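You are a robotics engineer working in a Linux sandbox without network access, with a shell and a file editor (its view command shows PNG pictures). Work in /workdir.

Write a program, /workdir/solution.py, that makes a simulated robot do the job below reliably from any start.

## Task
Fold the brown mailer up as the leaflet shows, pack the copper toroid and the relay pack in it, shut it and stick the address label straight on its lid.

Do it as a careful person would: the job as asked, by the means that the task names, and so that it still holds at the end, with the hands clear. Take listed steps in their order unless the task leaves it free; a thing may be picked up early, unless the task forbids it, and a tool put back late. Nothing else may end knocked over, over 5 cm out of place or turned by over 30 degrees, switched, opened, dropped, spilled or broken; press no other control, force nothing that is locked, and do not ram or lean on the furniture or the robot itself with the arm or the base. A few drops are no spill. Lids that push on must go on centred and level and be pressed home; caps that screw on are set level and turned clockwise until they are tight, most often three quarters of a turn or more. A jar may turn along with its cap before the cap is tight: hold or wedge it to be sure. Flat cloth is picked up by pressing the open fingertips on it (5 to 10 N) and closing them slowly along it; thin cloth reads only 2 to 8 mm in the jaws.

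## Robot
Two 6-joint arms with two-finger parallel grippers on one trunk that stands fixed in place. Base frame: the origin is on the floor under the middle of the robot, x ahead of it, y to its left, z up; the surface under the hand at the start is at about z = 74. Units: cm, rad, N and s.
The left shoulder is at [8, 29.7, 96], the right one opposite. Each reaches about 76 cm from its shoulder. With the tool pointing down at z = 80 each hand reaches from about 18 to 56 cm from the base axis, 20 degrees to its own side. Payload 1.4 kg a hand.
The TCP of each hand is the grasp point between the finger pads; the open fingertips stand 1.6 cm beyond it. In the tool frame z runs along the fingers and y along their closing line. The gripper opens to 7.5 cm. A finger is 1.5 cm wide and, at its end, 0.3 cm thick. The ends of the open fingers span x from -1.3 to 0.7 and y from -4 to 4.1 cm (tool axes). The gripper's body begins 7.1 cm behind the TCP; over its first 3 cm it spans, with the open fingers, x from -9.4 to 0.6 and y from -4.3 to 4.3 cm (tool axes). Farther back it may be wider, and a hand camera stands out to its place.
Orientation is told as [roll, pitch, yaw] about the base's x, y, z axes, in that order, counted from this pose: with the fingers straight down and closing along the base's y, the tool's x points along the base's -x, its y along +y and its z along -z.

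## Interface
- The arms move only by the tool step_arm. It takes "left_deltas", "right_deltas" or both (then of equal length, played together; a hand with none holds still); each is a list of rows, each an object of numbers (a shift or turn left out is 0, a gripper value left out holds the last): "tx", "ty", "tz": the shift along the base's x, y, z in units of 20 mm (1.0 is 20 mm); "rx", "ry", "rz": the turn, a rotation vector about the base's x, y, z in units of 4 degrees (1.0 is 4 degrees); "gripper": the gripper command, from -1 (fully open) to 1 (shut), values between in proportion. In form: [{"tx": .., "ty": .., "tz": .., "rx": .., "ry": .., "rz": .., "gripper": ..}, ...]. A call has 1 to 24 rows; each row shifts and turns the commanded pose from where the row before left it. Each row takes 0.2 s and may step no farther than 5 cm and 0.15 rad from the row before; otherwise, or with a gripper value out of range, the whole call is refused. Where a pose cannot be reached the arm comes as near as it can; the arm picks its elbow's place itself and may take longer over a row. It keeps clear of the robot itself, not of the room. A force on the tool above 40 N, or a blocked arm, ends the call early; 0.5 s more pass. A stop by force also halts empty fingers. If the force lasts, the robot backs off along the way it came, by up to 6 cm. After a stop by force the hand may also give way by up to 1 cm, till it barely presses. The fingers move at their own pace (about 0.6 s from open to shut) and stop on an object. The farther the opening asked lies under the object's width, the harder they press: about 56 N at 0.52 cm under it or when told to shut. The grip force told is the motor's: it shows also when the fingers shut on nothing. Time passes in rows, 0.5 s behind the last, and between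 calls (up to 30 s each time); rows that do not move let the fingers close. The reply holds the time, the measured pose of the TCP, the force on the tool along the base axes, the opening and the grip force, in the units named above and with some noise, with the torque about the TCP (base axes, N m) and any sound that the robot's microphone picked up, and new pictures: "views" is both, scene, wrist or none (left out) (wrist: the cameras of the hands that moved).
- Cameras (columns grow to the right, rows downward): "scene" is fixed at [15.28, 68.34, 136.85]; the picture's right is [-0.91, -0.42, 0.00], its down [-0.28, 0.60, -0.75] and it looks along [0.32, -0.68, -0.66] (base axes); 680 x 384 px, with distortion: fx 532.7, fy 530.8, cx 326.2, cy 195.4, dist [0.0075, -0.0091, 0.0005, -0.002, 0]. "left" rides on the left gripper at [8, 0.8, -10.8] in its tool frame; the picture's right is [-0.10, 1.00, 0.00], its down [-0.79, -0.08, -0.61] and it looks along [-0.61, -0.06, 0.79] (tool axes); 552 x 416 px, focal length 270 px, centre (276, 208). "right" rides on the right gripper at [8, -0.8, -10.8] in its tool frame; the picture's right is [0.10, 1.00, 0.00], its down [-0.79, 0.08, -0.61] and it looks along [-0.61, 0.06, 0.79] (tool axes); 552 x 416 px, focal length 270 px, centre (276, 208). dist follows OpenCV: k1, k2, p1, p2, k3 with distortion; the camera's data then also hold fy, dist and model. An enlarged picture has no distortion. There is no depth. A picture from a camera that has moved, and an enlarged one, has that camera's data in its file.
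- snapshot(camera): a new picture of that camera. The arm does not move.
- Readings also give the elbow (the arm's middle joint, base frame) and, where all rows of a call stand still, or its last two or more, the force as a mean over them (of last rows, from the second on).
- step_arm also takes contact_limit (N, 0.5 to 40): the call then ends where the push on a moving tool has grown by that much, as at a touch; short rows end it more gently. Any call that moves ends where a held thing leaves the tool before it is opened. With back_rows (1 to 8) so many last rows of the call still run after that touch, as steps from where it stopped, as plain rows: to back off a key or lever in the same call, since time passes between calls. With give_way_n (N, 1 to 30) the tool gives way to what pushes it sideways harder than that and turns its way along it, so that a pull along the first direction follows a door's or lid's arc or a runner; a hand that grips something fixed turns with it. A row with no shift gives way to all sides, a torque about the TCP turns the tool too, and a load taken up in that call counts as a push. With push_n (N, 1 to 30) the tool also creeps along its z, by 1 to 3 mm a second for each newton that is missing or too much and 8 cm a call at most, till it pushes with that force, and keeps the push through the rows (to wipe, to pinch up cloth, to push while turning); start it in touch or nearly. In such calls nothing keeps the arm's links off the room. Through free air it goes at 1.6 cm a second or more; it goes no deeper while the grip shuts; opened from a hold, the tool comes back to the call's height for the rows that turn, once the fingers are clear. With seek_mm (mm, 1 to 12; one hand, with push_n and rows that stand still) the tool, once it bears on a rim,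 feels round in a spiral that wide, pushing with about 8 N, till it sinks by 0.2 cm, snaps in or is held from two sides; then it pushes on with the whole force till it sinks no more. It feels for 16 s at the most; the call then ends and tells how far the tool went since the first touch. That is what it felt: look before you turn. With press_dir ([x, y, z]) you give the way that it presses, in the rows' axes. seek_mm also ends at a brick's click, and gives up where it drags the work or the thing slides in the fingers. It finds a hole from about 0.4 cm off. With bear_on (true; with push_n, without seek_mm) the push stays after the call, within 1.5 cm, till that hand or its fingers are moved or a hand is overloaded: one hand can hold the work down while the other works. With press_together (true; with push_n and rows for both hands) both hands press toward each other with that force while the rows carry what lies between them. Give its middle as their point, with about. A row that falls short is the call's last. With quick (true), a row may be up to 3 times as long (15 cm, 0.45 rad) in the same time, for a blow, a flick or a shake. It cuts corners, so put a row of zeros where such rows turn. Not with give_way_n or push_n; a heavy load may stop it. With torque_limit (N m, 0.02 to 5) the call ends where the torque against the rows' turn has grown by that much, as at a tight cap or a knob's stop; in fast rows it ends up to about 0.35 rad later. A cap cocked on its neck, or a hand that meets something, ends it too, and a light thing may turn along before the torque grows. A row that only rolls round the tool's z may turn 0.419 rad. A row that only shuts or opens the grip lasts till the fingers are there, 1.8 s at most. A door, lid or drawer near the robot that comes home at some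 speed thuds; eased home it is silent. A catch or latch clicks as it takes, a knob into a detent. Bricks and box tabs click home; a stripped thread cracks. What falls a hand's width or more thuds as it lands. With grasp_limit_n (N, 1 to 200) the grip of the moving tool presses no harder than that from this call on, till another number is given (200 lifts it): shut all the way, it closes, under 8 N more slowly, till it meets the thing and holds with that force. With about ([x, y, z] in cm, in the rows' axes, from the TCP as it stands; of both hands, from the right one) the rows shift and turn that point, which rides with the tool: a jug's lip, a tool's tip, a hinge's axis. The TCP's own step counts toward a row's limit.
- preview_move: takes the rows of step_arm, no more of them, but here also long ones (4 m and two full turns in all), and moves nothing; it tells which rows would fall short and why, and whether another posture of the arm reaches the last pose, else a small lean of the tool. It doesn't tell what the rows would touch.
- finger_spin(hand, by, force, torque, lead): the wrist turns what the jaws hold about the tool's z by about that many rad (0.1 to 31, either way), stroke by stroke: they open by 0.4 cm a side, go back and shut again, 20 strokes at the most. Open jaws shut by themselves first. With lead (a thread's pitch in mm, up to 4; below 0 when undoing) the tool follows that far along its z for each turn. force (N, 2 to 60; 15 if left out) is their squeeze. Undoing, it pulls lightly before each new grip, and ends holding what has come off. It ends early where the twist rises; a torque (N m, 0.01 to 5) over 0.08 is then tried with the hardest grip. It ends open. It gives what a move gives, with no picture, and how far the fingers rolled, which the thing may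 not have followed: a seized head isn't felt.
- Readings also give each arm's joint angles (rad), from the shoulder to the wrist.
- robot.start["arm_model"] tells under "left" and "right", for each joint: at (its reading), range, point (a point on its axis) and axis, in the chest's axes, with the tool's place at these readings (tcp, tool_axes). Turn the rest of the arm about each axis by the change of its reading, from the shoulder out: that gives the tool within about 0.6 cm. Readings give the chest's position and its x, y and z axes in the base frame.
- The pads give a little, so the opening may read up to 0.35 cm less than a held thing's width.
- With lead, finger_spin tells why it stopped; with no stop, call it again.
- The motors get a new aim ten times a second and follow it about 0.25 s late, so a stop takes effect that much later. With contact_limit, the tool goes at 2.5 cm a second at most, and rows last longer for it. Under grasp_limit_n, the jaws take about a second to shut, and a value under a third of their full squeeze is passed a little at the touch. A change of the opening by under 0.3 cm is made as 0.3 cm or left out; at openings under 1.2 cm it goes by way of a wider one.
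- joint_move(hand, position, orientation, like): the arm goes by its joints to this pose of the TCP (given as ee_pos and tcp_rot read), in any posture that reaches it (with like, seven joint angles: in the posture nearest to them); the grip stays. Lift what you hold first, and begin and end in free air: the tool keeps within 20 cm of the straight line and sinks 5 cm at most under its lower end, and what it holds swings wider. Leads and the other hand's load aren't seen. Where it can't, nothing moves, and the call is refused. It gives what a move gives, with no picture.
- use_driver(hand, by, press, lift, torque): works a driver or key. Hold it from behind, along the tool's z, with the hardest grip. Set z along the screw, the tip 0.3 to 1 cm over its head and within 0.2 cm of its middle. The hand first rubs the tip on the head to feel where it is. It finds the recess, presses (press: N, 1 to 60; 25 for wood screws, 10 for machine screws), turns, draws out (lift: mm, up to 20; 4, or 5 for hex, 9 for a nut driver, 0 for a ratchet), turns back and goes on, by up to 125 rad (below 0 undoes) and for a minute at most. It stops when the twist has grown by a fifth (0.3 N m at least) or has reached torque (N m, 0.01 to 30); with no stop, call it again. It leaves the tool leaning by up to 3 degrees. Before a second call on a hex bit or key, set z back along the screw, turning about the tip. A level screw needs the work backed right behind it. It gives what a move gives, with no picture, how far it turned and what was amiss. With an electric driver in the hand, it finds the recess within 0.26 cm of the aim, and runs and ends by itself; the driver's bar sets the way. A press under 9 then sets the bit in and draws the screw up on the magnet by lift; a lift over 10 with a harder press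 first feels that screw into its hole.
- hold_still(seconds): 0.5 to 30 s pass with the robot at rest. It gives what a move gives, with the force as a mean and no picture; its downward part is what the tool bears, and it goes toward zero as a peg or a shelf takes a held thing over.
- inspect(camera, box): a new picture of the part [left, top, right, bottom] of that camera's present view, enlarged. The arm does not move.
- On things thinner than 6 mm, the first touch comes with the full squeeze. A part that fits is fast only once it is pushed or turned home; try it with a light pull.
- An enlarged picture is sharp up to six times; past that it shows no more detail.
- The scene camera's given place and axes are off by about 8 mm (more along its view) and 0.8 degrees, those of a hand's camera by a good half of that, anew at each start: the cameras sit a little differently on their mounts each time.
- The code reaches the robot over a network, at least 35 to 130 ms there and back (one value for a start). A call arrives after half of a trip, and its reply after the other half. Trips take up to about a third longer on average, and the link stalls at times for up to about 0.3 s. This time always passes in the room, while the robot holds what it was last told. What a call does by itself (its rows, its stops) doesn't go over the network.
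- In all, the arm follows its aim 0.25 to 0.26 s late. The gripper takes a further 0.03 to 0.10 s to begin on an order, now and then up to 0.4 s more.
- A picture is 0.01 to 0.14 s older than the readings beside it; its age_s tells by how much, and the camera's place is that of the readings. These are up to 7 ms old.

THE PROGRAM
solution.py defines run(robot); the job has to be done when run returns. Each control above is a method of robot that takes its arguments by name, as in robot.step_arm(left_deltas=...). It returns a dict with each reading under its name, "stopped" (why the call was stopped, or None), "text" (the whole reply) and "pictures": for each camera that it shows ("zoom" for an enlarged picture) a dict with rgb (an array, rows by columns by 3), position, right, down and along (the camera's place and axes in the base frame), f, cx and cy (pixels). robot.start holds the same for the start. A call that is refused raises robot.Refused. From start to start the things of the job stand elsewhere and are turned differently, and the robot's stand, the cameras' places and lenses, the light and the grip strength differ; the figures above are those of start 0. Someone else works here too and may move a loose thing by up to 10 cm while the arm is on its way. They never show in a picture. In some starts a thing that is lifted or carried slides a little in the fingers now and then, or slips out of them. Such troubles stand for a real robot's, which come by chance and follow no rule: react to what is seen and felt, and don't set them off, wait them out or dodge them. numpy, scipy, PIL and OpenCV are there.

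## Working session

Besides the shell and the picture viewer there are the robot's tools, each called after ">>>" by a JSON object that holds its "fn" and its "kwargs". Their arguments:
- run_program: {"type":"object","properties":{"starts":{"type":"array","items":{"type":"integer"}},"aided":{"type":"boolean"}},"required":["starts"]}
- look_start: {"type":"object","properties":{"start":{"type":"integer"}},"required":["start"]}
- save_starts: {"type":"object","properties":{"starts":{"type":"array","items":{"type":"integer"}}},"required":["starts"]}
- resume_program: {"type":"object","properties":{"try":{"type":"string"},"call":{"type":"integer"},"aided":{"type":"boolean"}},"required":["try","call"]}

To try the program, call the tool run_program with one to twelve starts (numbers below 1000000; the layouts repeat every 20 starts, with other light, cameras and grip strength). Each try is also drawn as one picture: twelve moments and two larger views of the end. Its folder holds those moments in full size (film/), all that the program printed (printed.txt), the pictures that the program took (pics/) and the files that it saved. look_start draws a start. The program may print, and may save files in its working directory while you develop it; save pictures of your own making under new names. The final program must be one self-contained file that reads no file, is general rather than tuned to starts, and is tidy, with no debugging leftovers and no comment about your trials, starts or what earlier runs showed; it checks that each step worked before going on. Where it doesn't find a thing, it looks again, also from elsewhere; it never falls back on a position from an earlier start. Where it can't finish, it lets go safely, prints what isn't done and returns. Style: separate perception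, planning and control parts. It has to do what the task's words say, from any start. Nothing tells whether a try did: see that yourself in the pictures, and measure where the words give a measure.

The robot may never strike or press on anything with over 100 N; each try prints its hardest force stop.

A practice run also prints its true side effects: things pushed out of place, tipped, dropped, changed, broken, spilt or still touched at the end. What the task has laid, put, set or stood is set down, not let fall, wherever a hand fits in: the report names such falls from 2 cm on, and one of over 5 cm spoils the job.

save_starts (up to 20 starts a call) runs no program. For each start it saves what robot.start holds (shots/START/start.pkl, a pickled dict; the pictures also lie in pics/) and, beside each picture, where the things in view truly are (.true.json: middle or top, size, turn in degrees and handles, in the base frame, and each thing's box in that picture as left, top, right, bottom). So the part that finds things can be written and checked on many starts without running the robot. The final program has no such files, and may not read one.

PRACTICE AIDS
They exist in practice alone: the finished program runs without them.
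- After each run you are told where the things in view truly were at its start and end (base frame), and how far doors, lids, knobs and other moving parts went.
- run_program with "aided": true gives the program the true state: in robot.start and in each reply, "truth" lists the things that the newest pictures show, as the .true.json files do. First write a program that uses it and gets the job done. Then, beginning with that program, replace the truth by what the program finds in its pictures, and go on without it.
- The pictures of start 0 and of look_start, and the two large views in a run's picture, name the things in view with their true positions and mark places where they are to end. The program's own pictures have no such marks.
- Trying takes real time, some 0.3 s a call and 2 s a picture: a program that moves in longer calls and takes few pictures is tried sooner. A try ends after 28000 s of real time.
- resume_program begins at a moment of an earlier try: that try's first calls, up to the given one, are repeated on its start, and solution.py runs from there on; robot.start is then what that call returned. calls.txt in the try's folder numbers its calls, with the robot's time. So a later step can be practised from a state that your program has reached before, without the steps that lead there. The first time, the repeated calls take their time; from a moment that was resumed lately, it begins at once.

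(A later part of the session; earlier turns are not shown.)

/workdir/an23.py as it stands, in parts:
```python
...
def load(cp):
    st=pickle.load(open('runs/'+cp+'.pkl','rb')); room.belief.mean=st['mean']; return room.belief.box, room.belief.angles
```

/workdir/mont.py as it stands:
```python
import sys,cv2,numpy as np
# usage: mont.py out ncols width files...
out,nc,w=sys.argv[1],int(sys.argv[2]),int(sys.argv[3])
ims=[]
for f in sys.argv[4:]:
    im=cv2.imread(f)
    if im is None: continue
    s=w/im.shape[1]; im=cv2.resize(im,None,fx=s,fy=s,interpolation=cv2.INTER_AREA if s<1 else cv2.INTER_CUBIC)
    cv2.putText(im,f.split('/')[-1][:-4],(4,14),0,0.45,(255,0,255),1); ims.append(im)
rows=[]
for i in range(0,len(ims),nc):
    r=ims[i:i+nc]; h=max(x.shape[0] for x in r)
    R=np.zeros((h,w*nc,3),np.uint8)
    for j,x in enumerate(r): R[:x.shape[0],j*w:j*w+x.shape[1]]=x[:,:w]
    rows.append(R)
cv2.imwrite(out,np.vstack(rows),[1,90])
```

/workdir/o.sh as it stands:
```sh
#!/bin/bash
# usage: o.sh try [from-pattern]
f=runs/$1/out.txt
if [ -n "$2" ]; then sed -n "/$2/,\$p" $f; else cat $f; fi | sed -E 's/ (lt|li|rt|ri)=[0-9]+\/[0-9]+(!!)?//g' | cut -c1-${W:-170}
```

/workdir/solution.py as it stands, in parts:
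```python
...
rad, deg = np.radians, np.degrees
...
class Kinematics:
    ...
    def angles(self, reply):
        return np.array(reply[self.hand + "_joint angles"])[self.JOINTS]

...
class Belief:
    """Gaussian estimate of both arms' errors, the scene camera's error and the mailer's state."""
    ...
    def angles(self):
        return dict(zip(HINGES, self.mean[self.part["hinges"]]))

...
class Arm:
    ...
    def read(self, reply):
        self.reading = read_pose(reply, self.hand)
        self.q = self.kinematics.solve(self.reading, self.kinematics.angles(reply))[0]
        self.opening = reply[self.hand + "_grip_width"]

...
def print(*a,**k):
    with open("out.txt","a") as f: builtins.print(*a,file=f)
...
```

```bash
cd /workdir && cat > an60.py <<'E'
import sys,glob,pickle,re,numpy as np
exec(open('solution.py').read().split('import pickle,time,os,traceback')[0])
for s in sys.argv[2:]:
    d='runs/%s_start%s'%(sys.argv[1],s); out=[]
    tasks={int(m[2]):m[1] for l in open(d+'/out.txt') if (m:=re.match(r'TASK (.*) call (\d+)',l))}
    for f in sorted(glob.glob(d+'/cp*.pkl')):
        st=pickle.load(open(f,'rb')); b=Belief(); b.mean=st['mean']; n=st['n']
        k=glob.glob(d+'/k%03d_obs.pkl'%n); t=pickle.load(open(k[0],'rb'))['truth'] if k else {}
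        if deg(b.angles['back'])>5: out.append('%s@%d:%.0f%s'%(tasks.get(n,'')[:12],n,deg(b.angles['back']),'/%.0f'%t['back wall']['now'] if 'back wall' in t else ''))
    print(s,' '.join(out[:13]))
E
python3 an60.py 133 85 86 91 95 97 99 114; grep -h "back=" runs/133_start{85,114}/out.txt | cut -c1-200 | head -20
```

```text
85 back@215:43 back@232:63 right back e@252:82 left back ea@278:63 left front e@301:65 right front @318:66 uprighting@334:66 rolling@352:83 uprighting@396:77 rolling@413:83 rolling@446:74 rolling@480:74 rolling@525:74
86 back@243:40 back@263:63 right back e@297:81 left back ea@321:62 left front e@341:65 right front @361:65 uprighting@379:66 rolling@398:83 uprighting@443:79 rolling@460:83 rolling@492:78 rolling@539:76 rolling@574:75
91 back@353:43 back@385:63 back@411:58 right back e@444:82 left back ea@470:66 left front e@496:67 right front @514:67 uprighting@530:67 rolling@546:82 uprighting@584:78 rolling@600:84 rolling@656:80 rolling@698:79
95 back@217:43 back@234:63 right back e@254:82 left back ea@278:65 left front e@298:67 right front @318:67 uprighting@336:68 rolling@353:83 rolling@388:88 relay pack@421:89 contents@443:89 relay pack@449:89 contents@485:89
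97 back@215:38 back@234:63 right back e@254:83 left back ea@277:66 left front e@299:65 right front @318:65 uprighting@336:65 rolling@354:83 rolling@385:88 relay pack@432:90 contents@448:90 relay pack@454:90 contents@487:90
99 back@287:38 back@319:63 right back e@351:81 left back ea@377:65 left front e@397:65 right front @415:65 uprighting@434:65 rolling@452:83 rolling@484:89 relay pack@533:89 contents@557:90 copper toroi@563:90 contents@584:89
114 back@138:37 back@156:64 right back e@176:83 left back ea@201:66 left front e@222:66 right front @240:66 uprighting@257:66 rolling@274:83 rolling@310:88 relay pack@340:89 contents@360:89 copper toroi@366:89 contents@391:89
     curled[371] r tip [7.9 0.2 1.8] w 2.39 f [0.2, 1.5, 4.7]  rfe=89 ri=83 ro=88 rt=80 lfe=89 rbe=89 front=86 lbe=87 back=78
     trouble: lfe=89 front=87 ri=65 rfe=86 rt=43 lbe=87 ro=51 rbe=84 back=78 ['roll', 'roll', 'seat_tab']
     curled[432] r tip [ 9.2 -0.   1.5] w 2.44 f [0.0, 0.6, 5.8]  rfe=90 ri=82 lfe=89 ro=5 front=86 rbe=86 rt=93 lbe=87 back=75
     trouble: lfe=89 front=86 rfe=86 ri=62 lbe=87 ro=15 rt=55 rbe=84 back=74 ['roll', 'roll', 'seat_tab']
     curled[466] r tip [8.5 0.2 1.6] w 2.37 f [0.0, 1.1, 4.6]  rfe=86 lfe=89 ro=13 front=86 ri=62 rbe=84 rt=53 lbe=87 back=74
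     trouble: lfe=89 front=87 rfe=86 ri=58 lbe=87 ro=14 rt=49 rbe=84 back=74 ['roll', 'roll', 'seat_tab']
     curled[511] r tip [ 8.8 -0.2  1.4] w 2.44 f [1.2, 2.3, 3.8]  rfe=86 lfe=89 ro=14 front=86 ri=58 rbe=84 rt=49 lbe=87 back=74
     trouble: lfe=89 front=86 rfe=86 ri=57 lbe=87 ro=14 rbe=84 rt=47 back=74 ['roll', 'roll', 'seat_tab']
     curled[543] r tip [ 8.9 -0.1  1.3] w 2.39 f [-1.7, 1.3, 3.0]  rfe=86 lfe=89 ro=15 front=86 ri=57 rbe=84 rt=47 lbe=87 back=74
     trouble: lfe=89 front=86 rfe=86 ri=56 lbe=87 ro=14 rbe=84 rt=47 back=74 ['roll', 'roll', 'seat_tab']
  look[127] box [ 38.1   2.5 -86.4] err [-0.3  0.1 -0.4] TILT 2 back=2/5 rfe=-1/1
     curled[294] r tip [7.6 0.4 2.2] w 2.38 f [-0.6, 2.0, 5.1]  ro=88 ri=83 rfe=89 rt=83 rbe=89 lfe=88 front=86 lbe=89 back=79
```

```bash
cd /workdir && W=200 ./o.sh 133_start85 "TASK back call 232" | head -62
```

```text
TASK back call 232 t 380 real 446 cpu 43
  look[236] box [ 38.4  -0.3 -97.2] err [ 0.2 -0.6 -1.2] 
  look[240] box [ 38.4  -0.4 -96.7] err [ 0.2 -0.7 -0.7] 
     at[242] r tip [-0.1  3.1  8.3] w 0.00 f [7.4, 0.9, -3.0] angles [105.    1.8] lag [ 0.1 -0.2  0.3] more [ 0.2 -0.3  0.4] 
     at[243] r tip [-0.2 -0.6  6.8] w 0.00 f [5.8, -0.4, -5.4] angles [130.    3.6] lag [ 0.2 -0.1  0.2] more [ 0.4 -0.3  0.7] 
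     at[244] r tip [-0.3 -1.9  5.5] w 0.00 f [3.0, -1.2, 5.0] angles [143.   10.5] lag [ 0.3 -0.5 -0.2] more [ 0.8 -0.9  0.5] 
     pushed[245] r tip [-0.3 -1.9  5.5] w 0.00 f [3.0, -1.2, 5.0]  
  obs[252] box [ 38.3  -0.3 -97.3] err [ 0.2 -0.7 -1.3] front=81/82
TASK right back ear call 252 t 442 real 534 cpu 55
  look[256] box [ 38.3  -0.3 -97.3] err [ 0.2 -0.7 -1.3] 
  look[259] box [ 38.7  -0.3 -96.7] err [ 0.1 -0.7 -0.7] front=86/89
     at[261] r tip [11.4  4.1  2.5] w 0.00 f [3.3, -2.8, -5.4] angles [23.5 91. ] lag [ 0.3  0.1 -0.1] more [ 0.4  0.1 -0.1] 
     at[264] r tip [11.3  3.3  2.4] w 0.00 f [5.0, -9.6, 5.3] angles [55.6 91. ] lag [-0.4 -1.  -0.2] more [-1.5 -4.6 -1. ] 
     at[267] r tip [8.9 2.2 2.8] w 0.00 f [-1.5, -0.6, -2.0] angles [87.7 85.1] lag [ 0.3 -0.5 -0.4] more [ 1.1 -0.6 -0.3] 
     at[268] r tip [7.6 2.3 2.2] w 0.00 f [-4.4, -2.9, 4.9] angles [119.9  78.4] lag [-0.5 -0.1  0.4] more [ 0.5 -0.7  0.3] 
     at[269] r tip [6.1 3.3 2. ] w 0.00 f [-4.4, -3.0, 4.9] angles [152.  72.] lag [-0.1  0.1  0.5] more [ 0.4 -0.6  0.8] 
     pushed[270] r tip [6.1 3.3 2. ] w 0.00 f [-4.4, -3.0, 4.9]  
  obs[278] box [ 38.2   0.5 -97.7] err [ 0.2 -0.7 -0.7] front=81/82 rt=1/-2 rbe=84/84
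TASK left back ear call 278 t 486 real 589 cpu 59
  look[282] box [ 38.2   0.5 -97.7] err [ 0.2 -0.7 -0.7] rt=1/-2
  look[284] box [ 38.1   0.6 -97.9] err [ 0.1 -0.6 -0.9] rt=1/-2
     at[287] l tip [-11.4   3.9   2.7] w 0.00 f [2.1, 0.1, -3.6] angles [22.4 91. ] lag [-0.4  0.3 -0.3] more [-0.9  0.9 -0.7] 
     at[289] l tip [-11.    2.3   2.2] w 0.00 f [3.8, 1.5, -1.8] angles [54.8 91. ] lag [0.2 0.1 0.1] more [-0.2  0.2 -0.9] 
     at[290] l tip [-9.5  1.6  2.2] w 0.00 f [3.8, 1.4, -5.6] angles [87.2 85.3] lag [0.3 0.  0.3] more [ 0.1  0.3 -0.6] 
     at[291] l tip [-7.3  2.6  2.7] w 0.00 f [-4.3, 4.2, 5.1] angles [119.6  78.4] lag [ 0.1 -0.4 -0.1] more [ 0.3 -0.2 -0.8] 
     at[292] l tip [-6.   3.4  2.1] w 0.00 f [-6.0, 2.8, 3.9] angles [152.  72.] lag [0.1 0.1 0.3] more [ 0.4 -0.1 -0.4] 
     pushed[293] l tip [-6.   3.4  2.1] w 0.00 f [-6.0, 2.8, 3.9]  
  obs[301] box [ 38.2   0.5 -97.9] err [ 0.2 -0.7 -0.9] front=81/82 lbe=87/89 rt=1/-3 rbe=84/84
TASK left front ear call 301 t 522 real 631 cpu 62
  look[303] box [ 38.2   0.5 -97.9] err [ 0.2 -0.7 -0.9] rt=1/-3
  look[306] box [ 38.3   0.5 -97.8] err [ 0.3 -0.7 -0.8] rt=1/-3
     gripped[308] l tip [-11.3  -3.8   2.8] w 2.92 f [-0.9, -1.1, 2.2]  
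     at[309] l tip [-8.7 -1.7  3.1] w 0.25 f [-6.4, 4.4, 0.8] angles [90] lag [ 0.2 -0.2 -0.1] more [0. 0. 0.] 
     at[310] l tip [-5.4 -3.9  2.9] w 0.25 f [4.6, -5.0, -0.9] angles [160] lag [-0.3 -0.  -0.1] more [0. 0. 0.] 
     pushed[311] l tip [-5.4 -3.9  2.9] w 0.25 f [4.6, -5.0, -0.9]  
  obs[318] box [ 38.    0.7 -97.7] err [ 0.1 -0.7 -0.7] front=81/81 lbe=87/89 lfe=89/90 rt=1/-3 rbe=84/84
TASK right front ear call 318 t 559 real 690 cpu 66
  look[320] box [ 38.    0.7 -97.7] err [ 0.1 -0.7 -0.7] lt=0/-2 rt=1/-4!!
  look[322] box [ 38.    0.8 -97.2] err [ 0.2 -0.6 -0.2] lt=1/-2 rt=1/-4!!
     gripped[324] r tip [11.2 -4.1  2.5] w 0.21 f [-1.5, 0.1, 2.4]  
     at[325] r tip [ 8.7 -2.   2.9] w 0.21 f [-6.5, -5.4, -0.6] angles [90] lag [-0.2  0.1  0.2] more [0. 0. 0.] 
     at[326] r tip [ 6.1 -3.   2.7] w 0.21 f [6.8, 4.0, -1.8] angles [160] lag [-0.4 -0.9  0. ] more [0. 0. 0.] 
     pushed[327] r tip [ 6.1 -3.   2.7] w 0.21 f [6.8, 4.0, -1.8]  
  obs[334] box [ 38.3   0.7 -95.9] err [ 0.1 -0.7 -0.9] front=80/78 lbe=87/88 lfe=89/89 rt=1/-4!! rbe=84/83 rfe=86/88
TASK uprighting call 334 t 596 real 725 cpu 69
  look[336] box [ 38.3   0.7 -96. ] err [ 0.1 -0.7 -1. ] lt=1/-2
  look[339] box [ 38.3   0.8 -95.1] err [ 0.1 -0.6 -0.1] lt=1/-2
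     at[342] r tip [ 5.3  6.9 16.3] w 0.00 f [5.6, 0.4, -1.9] angles [78.   8.1  1.8] lag [0.3 0.3 0. ] more [0.5 0.9 0.5] 
     at[344] r tip [ 5.6  2.  16.3] w 0.00 f [6.8, -0.8, -0.4] angles [97.   8.1  1.8] lag [-0.  -0.3 -0. ] more [ 0.5 -0.6  0.3] 
     pushed[345] r tip [ 5.6  2.  16.3] w 0.00 f [6.8, -0.8, -0.4]  
  obs[352] box [ 38.1   0.8 -96.1] err [ 0.1 -0.7 -1.1] front=80/78 lbe=87/89 lfe=89/89 rt=1/-4!! rbe=84/83 rfe=86/88
TASK rolling call 352 t 633 real 759 cpu 72
  look[356] box [ 38.1   0.8 -96.1] err [ 0.1 -0.7 -1.1] lt=1/-1 rt=1/-4!!
  look[358] box [ 38.1   0.6 -95.1] err [ 0.  -1.  -1.1] lt=1/-1 rt=1/-5!!
     under[362] r tip [19.4 -1.5  1.1] w 0.00 f [2.5, -4.4, -5.0]  
     at[364] r tip [14.9 -1.3  7.6] w 0.00 f [0.9, -1.6, -3.3] angles [40 22 10] lag [ 0. -0. -0.] more [0. 0. 0.] 
     at[365] r tip [11.1 -0.4  9.6] w 0.00 f [-4.6, -3.6, 0.7] angles [65 22 10] lag [ 0.1  0.2 -0.1] more [0. 0. 0.] 
     at[366] r tip [7.6 0.1 9.6] w 0.00 f [-4.0, -7.0, 0.1] angles [88 24 10] lag [-0.3 -0.1  0. ] more [0. 0. 0.] 
     at[367] r tip [6.8 0.1 8.3] w 2.97 f [-4.4, -6.7, 1.8] angles [92 48 12] lag [-0.2 -0.1 -0. ] more [0. 0. 0.] 
     at[368] r tip [6.7 0.2 6.4] w 5.75 f [-0.5, 2.1, 4.1] angles [91 76 12] lag [ 0.5 -0.2 -0.1] more [0. 0. 0.] 
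     at[369] r tip [7.2 0.2 4.2] w 5.36 f [-0.5, -0.3, 5.6] angles [90 96 20] lag [-0.2 -0.3  0. ] more [0. 0. 0.] 
     at[370] r tip [7.6 0.3 2.4] w 3.80 f [0.7, 1.7, 4.8] angles [90 96 48] lag [-0.2 -0.4 -0. ] more [0. 0. 0.] 
```

```bash
cd /workdir && W=220 ./o.sh 133_start95 "TASK tuck" | head -48; ls runs/133_start95/s6[0-4]*
```

```text
TASK tuck call 577 t 1019 real 1160 cpu 95
  look[581] box [ 37.1  -0.5 -93.5] err [0.5 1.2 1.5]
  look[585] box [ 37.2  -0.5 -93.9] err [-0.1  1.2  0.1] TILT 2
     gripped[587] r tip [ 5.4  4.3 16.1] w 0.21 f [-2.2, -3.2, 1.5]  
     at[588] r tip [ 5.1  8.6 15.2] w 0.21 f [-2.1, -0.2, 4.5] angles [22.4 -2.8 45. ] lag [ 0.6  1.4 -0.1] more [0. 0. 0.] 
     at[589] r tip [ 5.4 10.2 13.3] w 0.21 f [0.4, 0.0, 2.1] angles [ 32  -4 109] lag [ 0.3  0.6 -0.9] more [0. 0. 0.] 
     pushed[590] r tip [ 5.4 10.2 13.3] w 0.21 f [0.4, 0.0, 2.1]  
  obs[598] box [ 37.7  -0.  -92.5] err [0.5 1.3 1.5] lid=3/4 tuck=57/59 lg=90/92 rg=89/88
TASK lid call 598 t 1079 real 1243 cpu 99
  look[601] box [ 37.6  -0.  -92.5] err [0.4 1.3 1.5]
  look[605] box [ 37.8   0.1 -91.8] err [0.6 1.4 2.2]
     wedged[606] r tip [ 0.4  1.  12.2] w 4.47 f [8.2, 1.3, 3.5]  
     kept[610] r tip [ 0.4 -0.  11.4] w 4.45 f [-0.5, 2.9, 0.4] lag [ 0.1  0.4 -0.2] more [ 1.5  3.7 -0.8] 
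     kept[614] r tip [ 0.7 -0.1 10.5] w 4.50 f [7.0, 2.5, 1.4] lag [-0.1 -0.2  0.1] more [ 0.7  2.1 -0.4] 
   [615] stopped in row 3 (right hand): the held thing left the tool; the commanded pose is now the measured one
     kept[616] r tip [ 0.6 -0.7 10. ] w 4.34 f [-3.8, 0.6, 1.4] lag [-0.1 -0.1 -0. ] more [ 0.6  2.  -0.4] 
     kept[618] r tip [ 0.6 -1.1  9.2] w 4.37 f [5.6, 2.6, 2.2] lag [-0.1 -0.2  0.1] more [ 0.3  1.3 -0.2] 
     leaned[618] r tip [ 0.6 -1.1  9.2] w 4.37 f [5.6, 2.6, 2.2]  
   [620] stopped in row 3 (right hand): the held thing left the tool; the commanded pose is now the measured one
     kept[623] r tip [ 0.4 -1.6  8.5] w 4.16 f [-0.7, 1.2, -3.5] lag [0.1 0.1 0.1] more [0.1 1.1 1.4] 
     kept[625] r tip [ 0.8 -1.8  8. ] w 4.16 f [3.2, 0.7, 2.8] lag [-0.2 -0.   0. ] more [-0.2  0.2  0.8] 
     kept[628] r tip [ 0.5 -2.   7.3] w 3.77 f [-1.5, -3.1, -1.1] lag [0.  0.1 0.1] more [-0.8  0.6  1.6] 
     kept[631] r tip [ 0.5 -2.1  6.9] w 3.77 f [0.7, 0.1, 4.4] lag [ 0.1 -0.1 -0.1] more [-0.2 -0.   1.1] 
     led[631] r tip [ 0.5 -2.1  6.9] w 3.77 f [0.7, 0.1, 4.4]  
     pressed[632] r tip [ 1.3 -4.   6.3] w 6.34 f [-0.8, -4.3, 20.2]  tuck=34 front=91 lid=86 rg=89 lg=90 back=91
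  obs[640] box [ 41.1  -0.2 -94.4] err [0.5 1.2 1.6] front=90/90 back=91/89 lid=52/54 tuck=46/43 lg=90/90 rg=89/90
TASK lid call 640 t 1162 real 1331 cpu 102
lid: there is no room for the hands
     trouble: tuck=46 rg=89 lg=90 lid=52 front=90 back=91 ['shut', 'stroke', 'prepare']
  obs[647] box [ 41.1  -0.2 -94.4] err [0.5 1.2 1.6] front=90/91 lid=52/55 tuck=46/43 lg=90/90 rg=89/90
TASK lid call 647 t 1196 real 1415 cpu 171
lid: there is no room for the hands
     trouble: tuck=46 rg=89 lg=90 lid=52 front=90 ['shut', 'stroke', 'prepare']
  obs[654] box [ 41.1  -0.2 -94.4] err [0.5 1.2 1.6] front=90/91 lid=52/54 tuck=46/43 lg=90/90 rg=89/90
TASK lid call 654 t 1229 real 1497 cpu 238
lid: there is no room for the hands
     trouble: tuck=46 rg=89 lg=90 lid=52 front=90 ['shut', 'stroke', 'prepare']
  obs[661] box [ 41.1  -0.1 -94.4] err [0.5 1.3 1.6] front=90/91 lid=52/54 tuck=46/43 lg=90/90 rg=89/90
TASK lid call 661 t 1262 real 1571 cpu 296
lid: there is no room for the hands
     trouble: tuck=46 rg=89 lg=90 lid=52 front=90 ['shut', 'stroke', 'prepare']
  obs[668] box [ 41.1  -0.1 -94.4] err [0.5 1.3 1.6] front=90/91 lid=52/55 tuck=46/43 lg=90/90 rg=89/90
TASK lid call 668 t 1296 real 1649 cpu 359
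Not done: lid: it did not work out in several tries
     trouble: tuck=46 rg=89 lg=90 lid=52 front=90 ['work']
runs/133_start95/s601_look_left.jpg
runs/133_start95/s605_look_right.jpg
runs/133_start95/s633_pressed.jpg
runs/133_start95/s640_obs_left.jpg
runs/133_start95/s640_obs_right.jpg
runs/133_start95/s640_obs_scene.jpg
runs/133_start95/s641_trouble.jpg
runs/133_start95/s647_obs_left.jpg
runs/133_start95/s647_obs_right.jpg
runs/133_start95/s647_obs_scene.jpg
runs/133_start95/s648_trouble.jpg
```

```bash
cd /workdir && cat src/30_reach.py
```

```text
# ---------------------------------------------------------------- planning: what the arms can reach

WRIST = vec(-4.4, 0, -16.62)  # where the last two joints' axes meet, in the tool frame


def _between(a, b, count):
    return [np.asarray(a) + (np.asarray(b) - np.asarray(a)) * share for share in np.linspace(0, 1, count)]


def finger_section(back):
    """A finger's extent along the tool's x, and its thickness, so far behind its tip."""
    return -0.55 - 0.87 * back, 0.6, np.interp(back, [0, 2.6, 7], [0.28, 0.65, 2.1])


def _finger_balls():
    balls = []
    for back in (0.3, 1.1, 2.1, 3.3, 4.7, 6.2, 7.7):
        low, high, thickness = finger_section(back)
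        radius = max(thickness / 2, 0.3)
        balls += [(x, thickness / 2, TIP - back, radius)
                  for x in np.linspace(low + radius, high - radius, 2 + int((high - low) / 2.2))]
    balls.append((-8.6, 1.1, -6.3, 1.15))
    return np.vstack([np.array(balls) * [1, side, 1, 1] for side in (-1, 1)])


# Balls that cover a hand with shut fingers (x, y, z in the tool frame, and radius); the fingers' come first, their racks' last.
FINGER_BALLS = len(_finger_balls())
HAND_BALLS = np.vstack(
    [_finger_balls()] + [(x, y, -8.2, 1.0) for x in (-8.6, -5.9, -3.2, -0.4) for y in (-3.5, -1.2, 1.2, 3.5)]
    + [(-4.4, 0, -12.5, 3.3), (*WRIST, 4.0)] + _between((1.5, 0, -11.7, 0.9), (8.7, 0, -11.7, 1.7), 4)
    + [(-8.4, -4.8, -8.2, 0.7), (-0.6, 4.8, -8.2, 0.7)])
JAW_SIDES = np.r_[np.sign(HAND_BALLS[:FINGER_BALLS, 1]), np.zeros(len(HAND_BALLS) - FINGER_BALLS - 2), 1, -1]


class Postures:
    """Closed-form joint angles of one arm for an array of tool poses, and balls that cover the arm."""

    UPPER, FORE, FORE_SKEW, LINK = 26.4, 25.22, rad(13.76), 7.39

    def __init__(self, kinematics, tools, widths=0.0):
        side = -SIDES[kinematics.hand]
        column, shoulder_z = kinematics.points[0], kinematics.points[1, 2]
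        axes, origin = tools[..., :3, :3], tools[..., :3, 3]
        wrist = origin + axes @ WRIST
        away = (wrist - column) * [1, 1, 0]
        distance = np.linalg.norm(away, axis=-1)
        out = away / distance[..., None]
        across = np.cross(Z, out)
        dot = lambda a, b: np.sum(a * b, -1)
        in_plane = lambda angle: out * np.sin(angle)[..., None] + Z * np.cos(angle)[..., None]
        along = axes[..., 2]
        dip = (np.arctan2(dot(along, out), along[..., 2]) + rad(80)) % rad(360) - rad(80)
        link, knuckle = in_plane(dip), in_plane(dip + rad(90))
        r, z = distance - self.LINK * np.sin(dip) - 2.0, wrist[..., 2] - self.LINK * np.cos(dip) - shoulder_z
        bend = np.arccos(np.clip((r ** 2 + z ** 2 - self.UPPER ** 2 - self.FORE ** 2) / (2 * self.UPPER * self.FORE), -1, 1))
        lift = np.arctan2(r, z) - np.arctan2(self.FORE * np.sin(bend), self.UPPER + self.FORE * np.cos(bend))
        elbow = bend + self.FORE_SKEW
        spin = np.arctan2(-side * dot(axes[..., 0], np.cross(along, knuckle)), dot(axes[..., 0], knuckle))
        self.q = np.stack([-side * np.arctan2(out[..., 1], out[..., 0]), lift, elbow, dip - lift - elbow,
                           np.arccos(np.clip(-side * dot(along, across), -1, 1)), spin], -1)
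        low, high = kinematics.limits.T
        self.margin = np.minimum(np.minimum(self.q - low, high - self.q).min(-1), bend - rad(33))

        fourth, fore = wrist - self.LINK * link, in_plane(lift + bend)
        arm = (_between(fourth - 24 * fore, fourth - 5 * fore, 6) + [fourth - 1.1 * across, fourth + 1.1 * across]
               + _between(fourth + 2 * link - 5.2 * knuckle, wrist - 6.2 * knuckle, 3))
        own = HAND_BALLS[:, :3] + (np.asarray(widths)[..., None] / 2 * JAW_SIDES)[..., None] * Y
        hand = origin[..., None, :] + own @ np.swapaxes(axes, -1, -2)
        self.centres = np.concatenate([hand, np.stack(arm, -2)], -2)
        self.radii = np.r_[HAND_BALLS[:, 3], [3.0] * 6, [4.3] * 2, [3.7] * 3]


def clearance(a, b, radii):
    """Least distance between two sets of balls; leading axes broadcast."""
    apart = np.linalg.norm(a[..., :, None, :] - b[..., None, :, :], axis=-1)
    return (apart - radii[:, None] - radii[None, :]).min((-1, -2))


TIP_CORNERS = np.array([(x, y, TIP) for x in (-0.55, 0.6) for y in (-0.28, 0.28)])
ARM_GAP = 1.5


def tip_corner(axes, direction):
    """The corner of the shut fingertips that lies farthest along a direction."""
    return TIP_CORNERS[np.argmax(TIP_CORNERS @ axes.T @ direction)]


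class Block:
    """An obstacle: a box with a pose and half sizes."""

    def __init__(self, place, half):
        self.place, self.half = place, np.asarray(half, float)

    def distance(self, points):
        beyond = np.abs(apply(inv(self.place), points)) - self.half
        return np.linalg.norm(np.maximum(beyond, 0), axis=-1) + np.minimum(beyond.max(-1), 0)


class Room:
    """What the arms have to keep clear of."""

    BEAM = Block(pose((0, 0, 81)), (16.6, 43, 5.3))

    def __init__(self, kinematics, belief):
        self.kinematics, self.belief, self.things = kinematics, belief, {}
        self.caution = 0.0  # more distance to keep from the robot itself, after it has refused a move

    def without(self, *names):
        room = copy.copy(self)
        room.things = {name: thing for name, thing in self.things.items() if name not in names}
        return room

    def postures(self, hand, tools, widths=0.0):
        return Postures(self.kinematics[hand], np.asarray(tools), widths)

    def commanded(self, hand, steps):
        """The postures that the motors are sent to for these steps: off by the arm's errors, and farther in a push."""
        arm, tools = self.kinematics[hand], []
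        for step, q in zip(steps, self.postures(hand, [step.target for step in steps]).q):
            tool = step.target if step.force is None else arm.chain(q + arm.lead(q, step.force, step.at))[0]
            tools.append(twisted(tool, -self.belief.arm_error(hand, error_basis(arm, q, 0))))
        return self.postures(hand, tools, [step.width or 0 for step in steps])

    def body_leeway(self, hand, postures):
        """For each posture, how far (cm) it stays from the robot's body and from the joints' limits."""
        centres, radii, own = postures.centres, postures.radii, slice(len(HAND_BALLS))
        column = np.linalg.norm((centres[..., own, :] - self.kinematics[hand].points[0])[..., :2], axis=-1)
        return np.minimum.reduce([(self.BEAM.distance(centres) - radii).min(-1), (column - radii[own] - 8).min(-1),
                                  deg(postures.margin) / 5])

    def leeway(self, hand, postures, card=None):
        """The same, with the table, the things on it and these points of card counted in."""
        centres, radii, body = postures.centres, postures.radii, slice(FINGER_BALLS, None)
        gaps = [self.body_leeway(hand, postures), (centres[..., body, 2] - radii[body] - TABLE_Z).min(-1)]
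        gaps += [(block.distance(centres) - radii).min(-1) for block in self.things.values()]
        if card is not None and len(card):
            gaps.append((cKDTree(card).query(centres, distance_upper_bound=9)[0] - radii).min(-1))
        return np.minimum.reduce(gaps)

    def allows(self, hand, stroke, card, margin=0.4):
        """Whether a hand can go through these steps."""
        postures = self.postures(hand, [step.target for step in stroke], [step.width or 0 for step in stroke])
        return (self.leeway(hand, postures, card).min() > margin
                and self.body_leeway(hand, self.commanded(hand, stroke)).min() > 0.6 + self.caution)
```

```bash
cd /workdir && python3 mont.py v/a.jpg 2 700 runs/133_start95/s605_look_right.jpg runs/133_start95/s633_pressed.jpg runs/133_start95/s640_obs_scene.jpg runs/133_start95/s640_obs_left.jpg; sed -n '/^60[5-9] /,/^63[5] /p' runs/133_start95/log.txt | cut -c1-170; W=220 ./o.sh 127_start* "TASK lid" | head -24
```

```text
606 1094.2 r15 [31.48, 1.7, 79.27] w0.00 f[-4.4, 1.4, 4.2] | [39.24, -2.52, 87.26] w4.47 f[8.2, 1.3, 3.5]
607 1095.4 r3 [31.44, 1.73, 79.23] w0.00 f[-4.3, 1.0, 3.7] | [37.56, -2.33, 86.36] w4.50 f[9.2, 1.5, 2.2]
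608 1096.4 r2 [31.45, 1.73, 79.23] w0.00 f[-5.3, 1.1, 3.5] | [37.68, -2.37, 86.34] w4.50 f[4.7, 1.8, 2.0]
609 1097.3 r2 [31.45, 1.73, 79.23] w0.00 f[-4.9, 0.8, 3.0] | [37.96, -2.52, 86.31] w4.47 f[-1.7, 2.2, 1.1]
610 1098.3 r2 [31.46, 1.73, 79.23] w0.00 f[-4.5, 1.8, 2.5] | [38.3, -2.78, 86.32] w4.45 f[-0.5, 2.9, 0.4]
611 1099.5 r3 [31.47, 1.72, 79.23] w0.00 f[-4.1, 1.2, 4.2] | [38.19, -2.93, 85.3] w4.47 f[7.6, 3.6, 2.4]
612 1100.5 r2 [31.48, 1.72, 79.23] w0.00 f[-4.2, 1.0, 4.2] | [37.96, -2.82, 85.32] w4.50 f[4.9, 1.8, 1.0]
613 1101.5 r2 [31.5, 1.71, 79.24] w0.00 f[-3.7, 1.7, 3.1] | [37.86, -2.82, 85.31] w4.50 f[4.7, 1.8, 1.4]
614 1102.5 r2 [31.51, 1.71, 79.24] w0.00 f[-3.4, 1.1, 3.3] | [37.83, -2.81, 85.32] w4.50 f[7.0, 2.5, 1.4]
615 1104.0 r3 [31.49, 1.67, 79.27] w0.00 f[-0.5, -0.7, 0.5] | [37.2, -2.71, 84.53] w4.37 f[0.2, -0.4, 0.3]
616 1104.9 r2 [31.49, 1.67, 79.27] w0.00 f[0.1, -0.2, 0.3] | [37.35, -2.93, 84.7] w4.34 f[-3.8, 0.6, 1.4]
617 1106.1 r3 [31.49, 1.67, 79.27] w0.00 f[0.2, -1.3, 0.0] | [36.91, -2.79, 83.85] w4.34 f[7.1, 4.4, -0.2]
618 1107.1 r2 [31.49, 1.67, 79.27] w0.00 f[0.2, 0.0, -0.2] | [36.78, -2.75, 83.76] w4.37 f[5.6, 2.6, 2.2]
619 1108.9 l6 [29.39, 7.83, 83.4] w0.00 f[3.2, -4.5, -2.0] | [36.76, -2.74, 83.75] w4.37 f[5.7, 3.3, 1.7]
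620 1110.4 r3 [29.36, 7.81, 83.37] w0.00 f[-0.3, -0.2, -0.4] | [36.28, -2.64, 83.09] w3.85 f[-0.4, -0.7, 0.1]
621 1111.4 r2 [29.36, 7.8, 83.37] w0.00 f[0.2, -0.6, -0.6] | [35.85, -2.66, 82.53] w3.90 f[-3.3, -3.2, 3.2]
622 1112.4 r2 [29.36, 7.8, 83.37] w0.00 f[-0.5, 0.2, 0.2] | [36.02, -2.7, 82.6] w3.87 f[-2.0, -1.3, -0.7]
623 1113.9 r2 [29.36, 7.8, 83.37] w0.00 f[-0.3, -0.6, -0.7] | [36.41, -2.71, 82.96] w4.16 f[-0.7, 1.2, -3.5]
624 1115.1 r3 [29.36, 7.81, 83.37] w0.00 f[0.0, -1.7, 0.0] | [36.68, -2.7, 82.73] w4.16 f[3.2, 3.3, 0.7]
625 1116.0 r2 [29.36, 7.81, 83.37] w0.00 f[0.5, -0.8, -0.2] | [35.91, -2.86, 82.26] w4.16 f[3.2, 0.7, 2.8]
626 1117.2 r3 [29.36, 7.81, 83.37] w0.00 f[-0.6, -0.5, -0.2] | [35.63, -2.87, 81.4] w3.77 f[2.3, 0.0, 4.8]
627 1118.2 r2 [29.36, 7.81, 83.37] w0.00 f[0.2, -1.7, -0.5] | [35.65, -2.82, 81.43] w3.77 f[-0.7, -1.8, 2.0]
628 1119.2 r2 [29.36, 7.81, 83.37] w0.00 f[-0.7, 0.3, -0.9] | [35.73, -2.54, 81.61] w3.77 f[-1.5, -3.1, -1.1]
629 1120.4 r3 [29.36, 7.81, 83.37] w0.00 f[-0.6, 0.1, -0.5] | [35.79, -2.38, 81.28] w3.77 f[-0.4, -2.1, 5.0]
630 1121.3 r2 [29.36, 7.81, 83.37] w0.00 f[0.9, -1.2, 0.3] | [35.74, -2.43, 81.24] w3.77 f[1.7, -0.2, 4.3]
631 1122.3 r2 [29.36, 7.81, 83.37] w0.00 f[-0.3, 0.1, -0.6] | [35.65, -2.53, 81.13] w3.77 f[0.7, 0.1, 4.4]
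632 1125.6 r13 [29.36, 7.81, 83.37] w0.00 f[0.7, 0.2, -0.1] | [33.87, -3.27, 81.01] w6.34 f[-0.8, -4.3, 20.2]
634 1156.5 hold_still [29.37, 7.81, 83.38] w0.00 f[-1.2, 0.2, -0.4] | [33.91, -3.16, 80.95] w6.34 f[-1.5, -4.0, 19.5]
635 1158.5 r6 [29.37, 7.82, 83.38] w0.00 f[0.4, -0.5, -0.8] | [34.46, -2.45, 84.25] w7.49 f[-0.1, -0.2, -3.2]
TASK lid call 631 t 1145 real 316 cpu 11
  look[635] box [ 38.2  -0.7 -91.9] err [-0.6  0.1  0.1] tuck=58/61 lg=89/94
  look[639] box [ 38.5  -0.8 -91.9] err [-0.4  0.   0.1] tuck=58/61 lg=89/94
     wedged[640] l tip [-0.3  1.3 12.2] w 4.50 f [11.2, -3.5, 3.0]  
   [641] stopped in row 3 (left hand): the held thing left the tool; the commanded pose is now the measured one
     kept[645] l tip [-0.5  0.1 11.2] w 4.48 f [-1.4, -0.8, -0.5] lag [0.  0.3 0.1] more [-0.3  2.1  0.3] 
     kept[649] l tip [-0.6 -0.4 10.9] w 4.46 f [-1.6, 0.8, 7.2] lag [ 0.   0.2 -0.2] more [-0.3  2.7 -0.8] 
     kept[652] l tip [-0.5 -0.7  9.8] w 4.29 f [3.1, -1.2, -0.3] lag [-0.  -0.   0.2] more [-0.1  2.5  0.1] 
     kept[653] l tip [-0.5 -1.   9.5] w 4.28 f [5.5, -3.3, 2.3] lag [ 0.  -0.2 -0.1] more [-0.1  2.3 -0. ] 
     leaned[653] l tip [-0.5 -1.   9.5] w 4.28 f [5.5, -3.3, 2.3]  
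     kept[655] l tip [-0.4 -1.6  8.6] w 4.03 f [7.3, -4.2, 0.8] lag [-0.1  0.2  0.1] more [-0.1  0.2  0.1] 
     kept[656] l tip [-0.5 -1.9  8. ] w 4.03 f [6.2, -3.6, 0.5] lag [-0.1  0.1 -0. ] more [-0.2  0.3  0.1] 
   [657] stopped in row 2 (left hand): the held thing left the tool; the commanded pose is now the measured one
     kept[658] l tip [-0.5 -1.9  7.6] w 3.69 f [-2.5, 0.8, 8.2] lag [-0.1 -0.  -0.1] more [-0.3  0.3 -0.1] 
     kept[659] l tip [-0.5 -2.2  6.9] w 3.70 f [1.0, -0.2, 8.5] lag [-0.1  0.  -0. ] more [-0.4  0.4 -0.1] 
     led[659] l tip [-0.5 -2.2  6.9] w 3.70 f [1.0, -0.2, 8.5]  
     pressed[660] l tip [-1.1 -4.4  5.7] w 6.37 f [0.8, 0.6, 16.0]  lid=91 tuck=88 front=89 lg=89 back=91
  obs[668] box [ 38.2  -0.4 -92.5] err [-0.6  0.1  0.5] front=89/90 lid=91/95 lg=89/90 rg=90/90
TASK label call 668 t 1221 real 390 cpu 14
  label right [  57.25  -28.99   81.6  -108.66] [57.9, -29.0, 81.6] -109.0 0
  label right [  57.02  -29.11   81.78 -108.66] [57.9, -29.0, 81.6] -109.0 0
     label[674] r tip [23.3 13.9 11.8] w 2.60 f [-0.2, 1.0, 2.9] label [  57.   -29.1   81.8 -108.7] 
     pinched[682] r tip [27.2 18.4  8.1] w 0.02 f [-0.1, 1.7, 4.0]  
     loosened[683] r tip [29.2 18.4  8.2] w 0.02 f [6.0, 0.8, -6.0] lag 1.0 
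```

View /workdir/v/a.jpg

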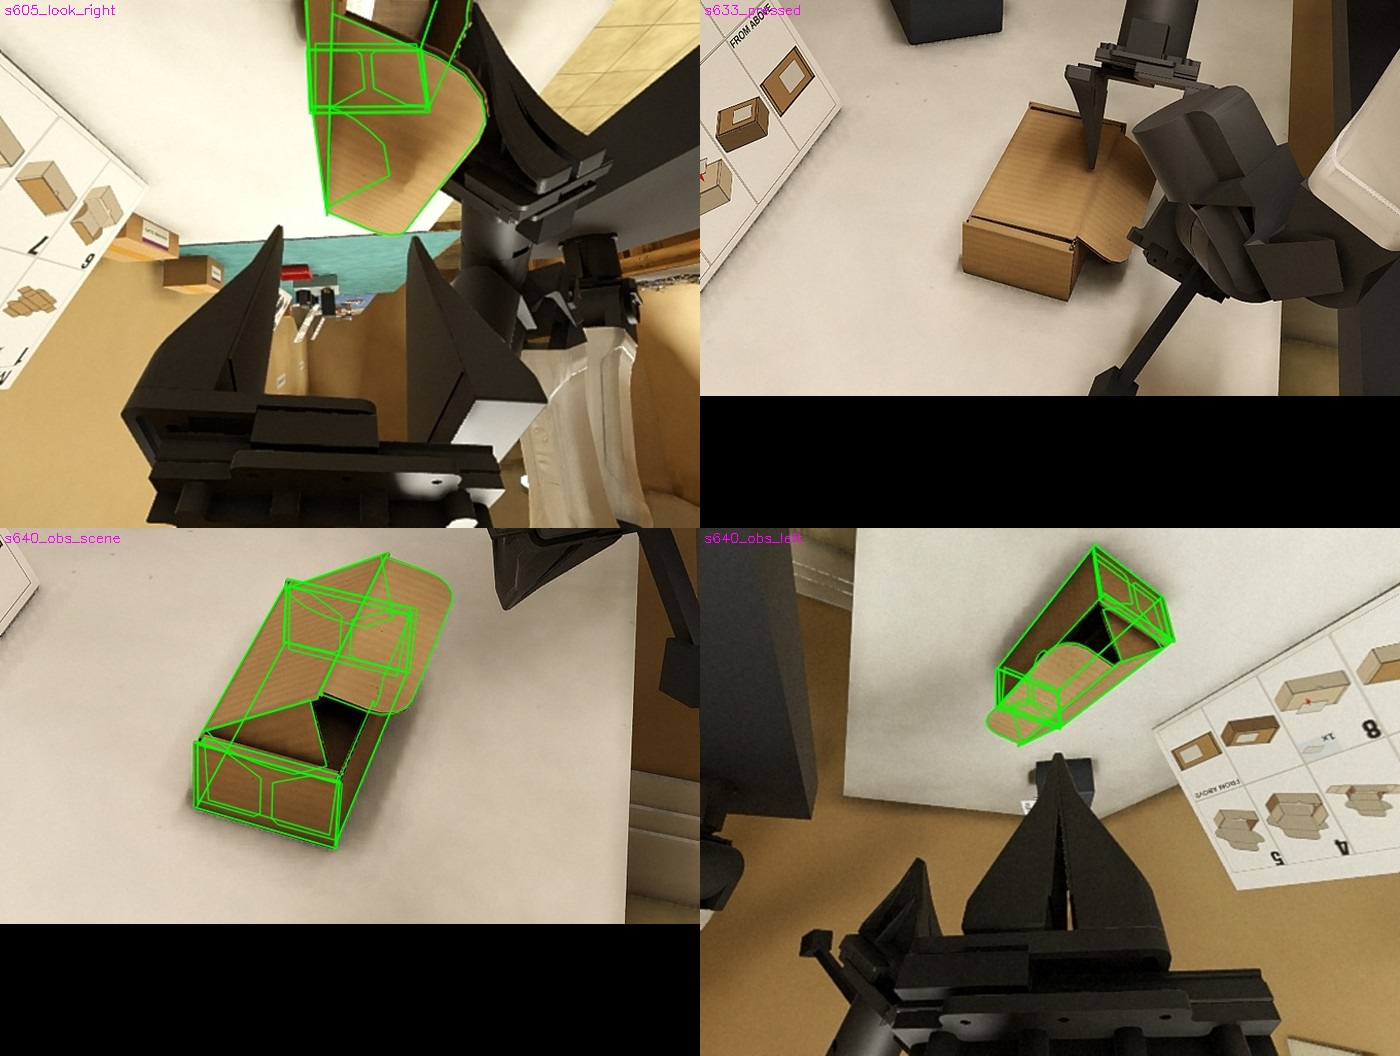

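```bash
cd /workdir && cat an33.py an51.py; cat src/20_belief.py | sed -n 1,110p
```

```text
exec(open('an25.py').read())
np.set_printoptions(precision=2,suppress=True,linewidth=200)
F=lambda f:None if f is None else np.r_[f[:2,3],deg(yaw_of(f))].round(1)
def state(tr,n):
    st=pickle.load(open('runs/%s/cp%03d.pkl'%(tr,n),'rb')); B=Belief(); B.mean,B.cov=st['mean'],st['cov']
    R=Room({h:Kinematics(st['start'],h) for h in HANDS},B); tb=Table.__new__(Table); tb.__dict__.update(st['table']); R.things['table']=tb; R.things['feeder']=feeder_block(st['label'])
    places={i:st['places'][i.name] for i in ITEMS if i.name in st['places']}
    for i,f in places.items(): R.things[i.name]=i.block(f)
    return st,R,B,places
if 0:
  for tr,n in (('119_start25',51),('119_start34',50),('119_start37',42)):
    st,R,B,places=state(tr,n)
    for h in HANDS:
        a=st['arms'][h]; print(tr,h,'mount',a['mount'][:3,3]-a['nominal_mount'][:3,3],B.mean[B.part[h]][:22])
exec(open('an33.py').read())
import glob,re,os
def table_of(d):
    st=pickle.load(open(sorted(glob.glob(d+'/cp*.pkl'))[0],'rb')); tb=Table.__new__(Table); tb.__dict__.update(st['table']); return tb
def parts(p,model,table):
    e=Edges(p,model); c=p.colours; sides=e.scale[:,None]*[-0.6,1.2]
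    if not len(e.chosen): return np.zeros(3),e,None
    pale,brown=e.across(c.pale,sides)>.5,e.across(c.brown,sides)>.5
    outside=np.isinf(model.first_hit(p.pose[:3,3],p.rays(e.pixels+e.normals*sides[:,1:]))[0]); inside=np.isfinite(model.first_hit(p.pose[:3,3],p.rays(e.pixels+e.normals*sides[:,:1]))[0])
    ground=p.on_level(e.pixels+e.normals*sides[:,1:],TABLE_Z)
    t=inside&outside&e.skyline&table.shows_bare(ground)&(p.rays(e.pixels)[:,2]<0)&(pale|brown).all(1)
    return np.array([(t&pale[:,0]).sum(),(t&brown[:,1]).sum(),t.sum()]),e,(t,pale,brown,sides)
if __name__=='__main__':
  for f in sys.argv[1:]:
    P,B,T=pics_of(f); tb=table_of(os.path.dirname(f)); n=fit_mailer(B,P); M=Model(B.box,B.angles)
    for p in P:
        r,e,x=parts(p,M,tb); print(f,p.source,n,r)
        im=p.rgb[...,::-1].copy(); t,pale,brown,sides=x
        for k in np.flatnonzero(t):
            for j in (0,1):
                q=e.pixels[k]+e.normals[k]*sides[k,j]; bad=pale[k,0] if j==0 else brown[k,1]
                cv2.circle(im,tuple(map(int,q)),1,(0,0,255) if bad else (0,255,0),-1)
        cv2.imwrite('v/c_%s.jpg'%os.path.basename(os.path.dirname(f)),im)
# ---------------------------------------------------------------- perception: cameras and estimation


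class Picture:
    """An undistorted picture with its pinhole model and the pose that the robot reads for it."""

    def __init__(self, data, source):
        self.source = source
        self.f, self.centre = data["f"], vec(data["cx"] - 0.5, data["cy"] - 0.5)
        self.rgb = np.ascontiguousarray(data["rgb"])
        if np.any(data.get("dist", 0)):
            matrix = lambda fy: np.array([[self.f, 0, self.centre[0]], [0, fy, self.centre[1]], [0, 0, 1]])
            self.rgb = cv2.undistort(self.rgb, matrix(data["fy"]), np.array(data["dist"]), None, matrix(self.f))
        axes = np.array([data["right"], data["down"], data["along"]]).T
        self.read = pose(data["position"], Rotation.from_matrix(axes).as_matrix())
        self.pose = self.read
        self.size = vec(*self.rgb.shape[1::-1])
        self.smooth = cv2.GaussianBlur(self.rgb.astype(np.float32), (0, 0), 0.7) + 4
        self.warmth = 1 - self.smooth[..., 2] / self.smooth[..., 0]

    def colours(self):
        return Colours(self)

    def project(self, points):
        local = apply(inv(self.pose), points)
        return local[..., :2] / np.maximum(local[..., 2:], 1e-3) * self.f + self.centre

    def rays(self, pixels):
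        flat = (np.asarray(pixels, float) - self.centre) / self.f
        return np.concatenate([flat, np.ones_like(flat[..., :1])], -1) @ self.pose[:3, :3].T

    def on_level(self, pixels, height):
        """Where the rays of these pixels meet a level plane."""
        rays = self.rays(pixels)
        return self.pose[:3, 3] + rays * (height - self.pose[2, 3]) / rays[..., 2:]

    def gradients(self, points, normals):
        """How the pixel of each point moves along its normal as the point moves in the room."""
        local = apply(inv(self.pose), points)
        along = -np.sum(normals * local[:, :2], 1) / local[:, 2]
        return (np.c_[normals, along] * self.f / local[:, 2:]) @ self.pose[:3, :3].T


def disc(radius):
    return cv2.getStructuringElement(cv2.MORPH_ELLIPSE, (2 * int(round(radius)) + 1,) * 2)


class Colours:
    """Masks of a picture's colours, judged against the pale table."""

    def __init__(self, picture):
        rgb = picture.smooth
        bright = rgb.max(2)
        pale = (picture.warmth < 0.3) & (bright > 0.6 * np.percentile(bright, 95))
        ground = np.median(rgb[pale], 0) if pale.mean() > 0.02 else np.percentile(bright, 95) * vec(1, 0.95, 0.87)
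        red, green, blue = np.moveaxis(rgb / ground, -1, 0)
        self.light = green
        self.dark = np.maximum(red, blue) < 0.42
        self.hidden = cv2.dilate(np.uint8((bright < 85) & (blue > 0.66 * red)), np.ones((5, 5)))
        self.pale = (np.abs(np.log(blue / red)) < 0.2) & (green > 0.55)
        self.card = (blue < 0.75 * red) & (red < 1.4 * green) & (red > green) & (red > 0.45)
        self.brown = (blue < 0.66 * red) & (red < 1.6 * green)
        self.copper = (red > 1.55 * green) & (blue < 0.8 * green + 0.04) & (red > 0.25)
        self.purple = (red > 1.12 * green + 0.03) & (blue > 1.1 * green + 0.03)


def sample(image, pixels, border=0.0):
    pixels = pixels.astype(np.float32)
    return cv2.remap(image, pixels[..., 0], pixels[..., 1], cv2.INTER_LINEAR, borderValue=[border] * 3)


def twisted(t, twist):
    """A pose shifted, and turned about its own origin, along the base's axes."""
    return pose(t[:3, 3] + twist[:3], rot(twist[3:]) @ t[:3, :3])


def gravity_torques(tool, points, axes):
    """Rough torque (N m) that the links' weight puts on each joint."""
    centres = [points[0], (points[1] + points[2]) / 2, (points[2] + points[3]) / 2, points[4], points[5],
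               apply(tool, [-4.4, 0, -10])]
    weights = vec(0, 1.4, 1.0, 0.45, 0.4, 0.7) * 0.0981
    return vec(*[np.cross(weights[j:] @ (np.array(centres[j:]) - points[j]), -Z) @ axes[j] for j in range(6)])


def error_basis(kinematics, q, drive):
    """Twists of the true tool against the read one, a column for each unknown of unit variance:
    joint offsets, the tool's seat, sag, play (drive: each joint's last direction) and the arm's footing."""
    tool, points, axes = kinematics.chain(q)
    joints = np.vstack([np.cross(axes, tool[:3, 3] - points).T, axes.T]) * rad(1)
    seat = np.kron(np.diag([0.4, rad(1.5)]), tool[:3, :3])
    sag = joints * gravity_torques(tool, points, axes) * vec(0, 0.1, 0.1, 1, 1, 0)
    shift = np.eye(6, 3) * 0.3
    lean = np.vstack([np.cross(np.eye(3), tool[:3, 3] - points[0]).T, np.eye(3)]) * rad(0.6)
    return np.hstack([joints * 1.5, seat, sag[:, 1:5], joints * drive * 0.15, shift, lean])


class Belief:
    """Gaussian estimate of both arms' errors, the scene camera's error and the mailer's state."""

    SIZES = {"left": 28, "right": 28, "left jitter": 6, "right jitter": 6, "scene": 6, "box": 6,
             "hinges": len(HINGES)}
    JITTER = np.r_[[0.06] * 3, [rad(0.17)] * 3]

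    def __init__(self):
        ends = np.cumsum(list(self.SIZES.values()))
        self.part = {name: np.arange(end - size, end) for (name, size), end in zip(self.SIZES.items(), ends)}
        self.forget()

    def forget(self):
```

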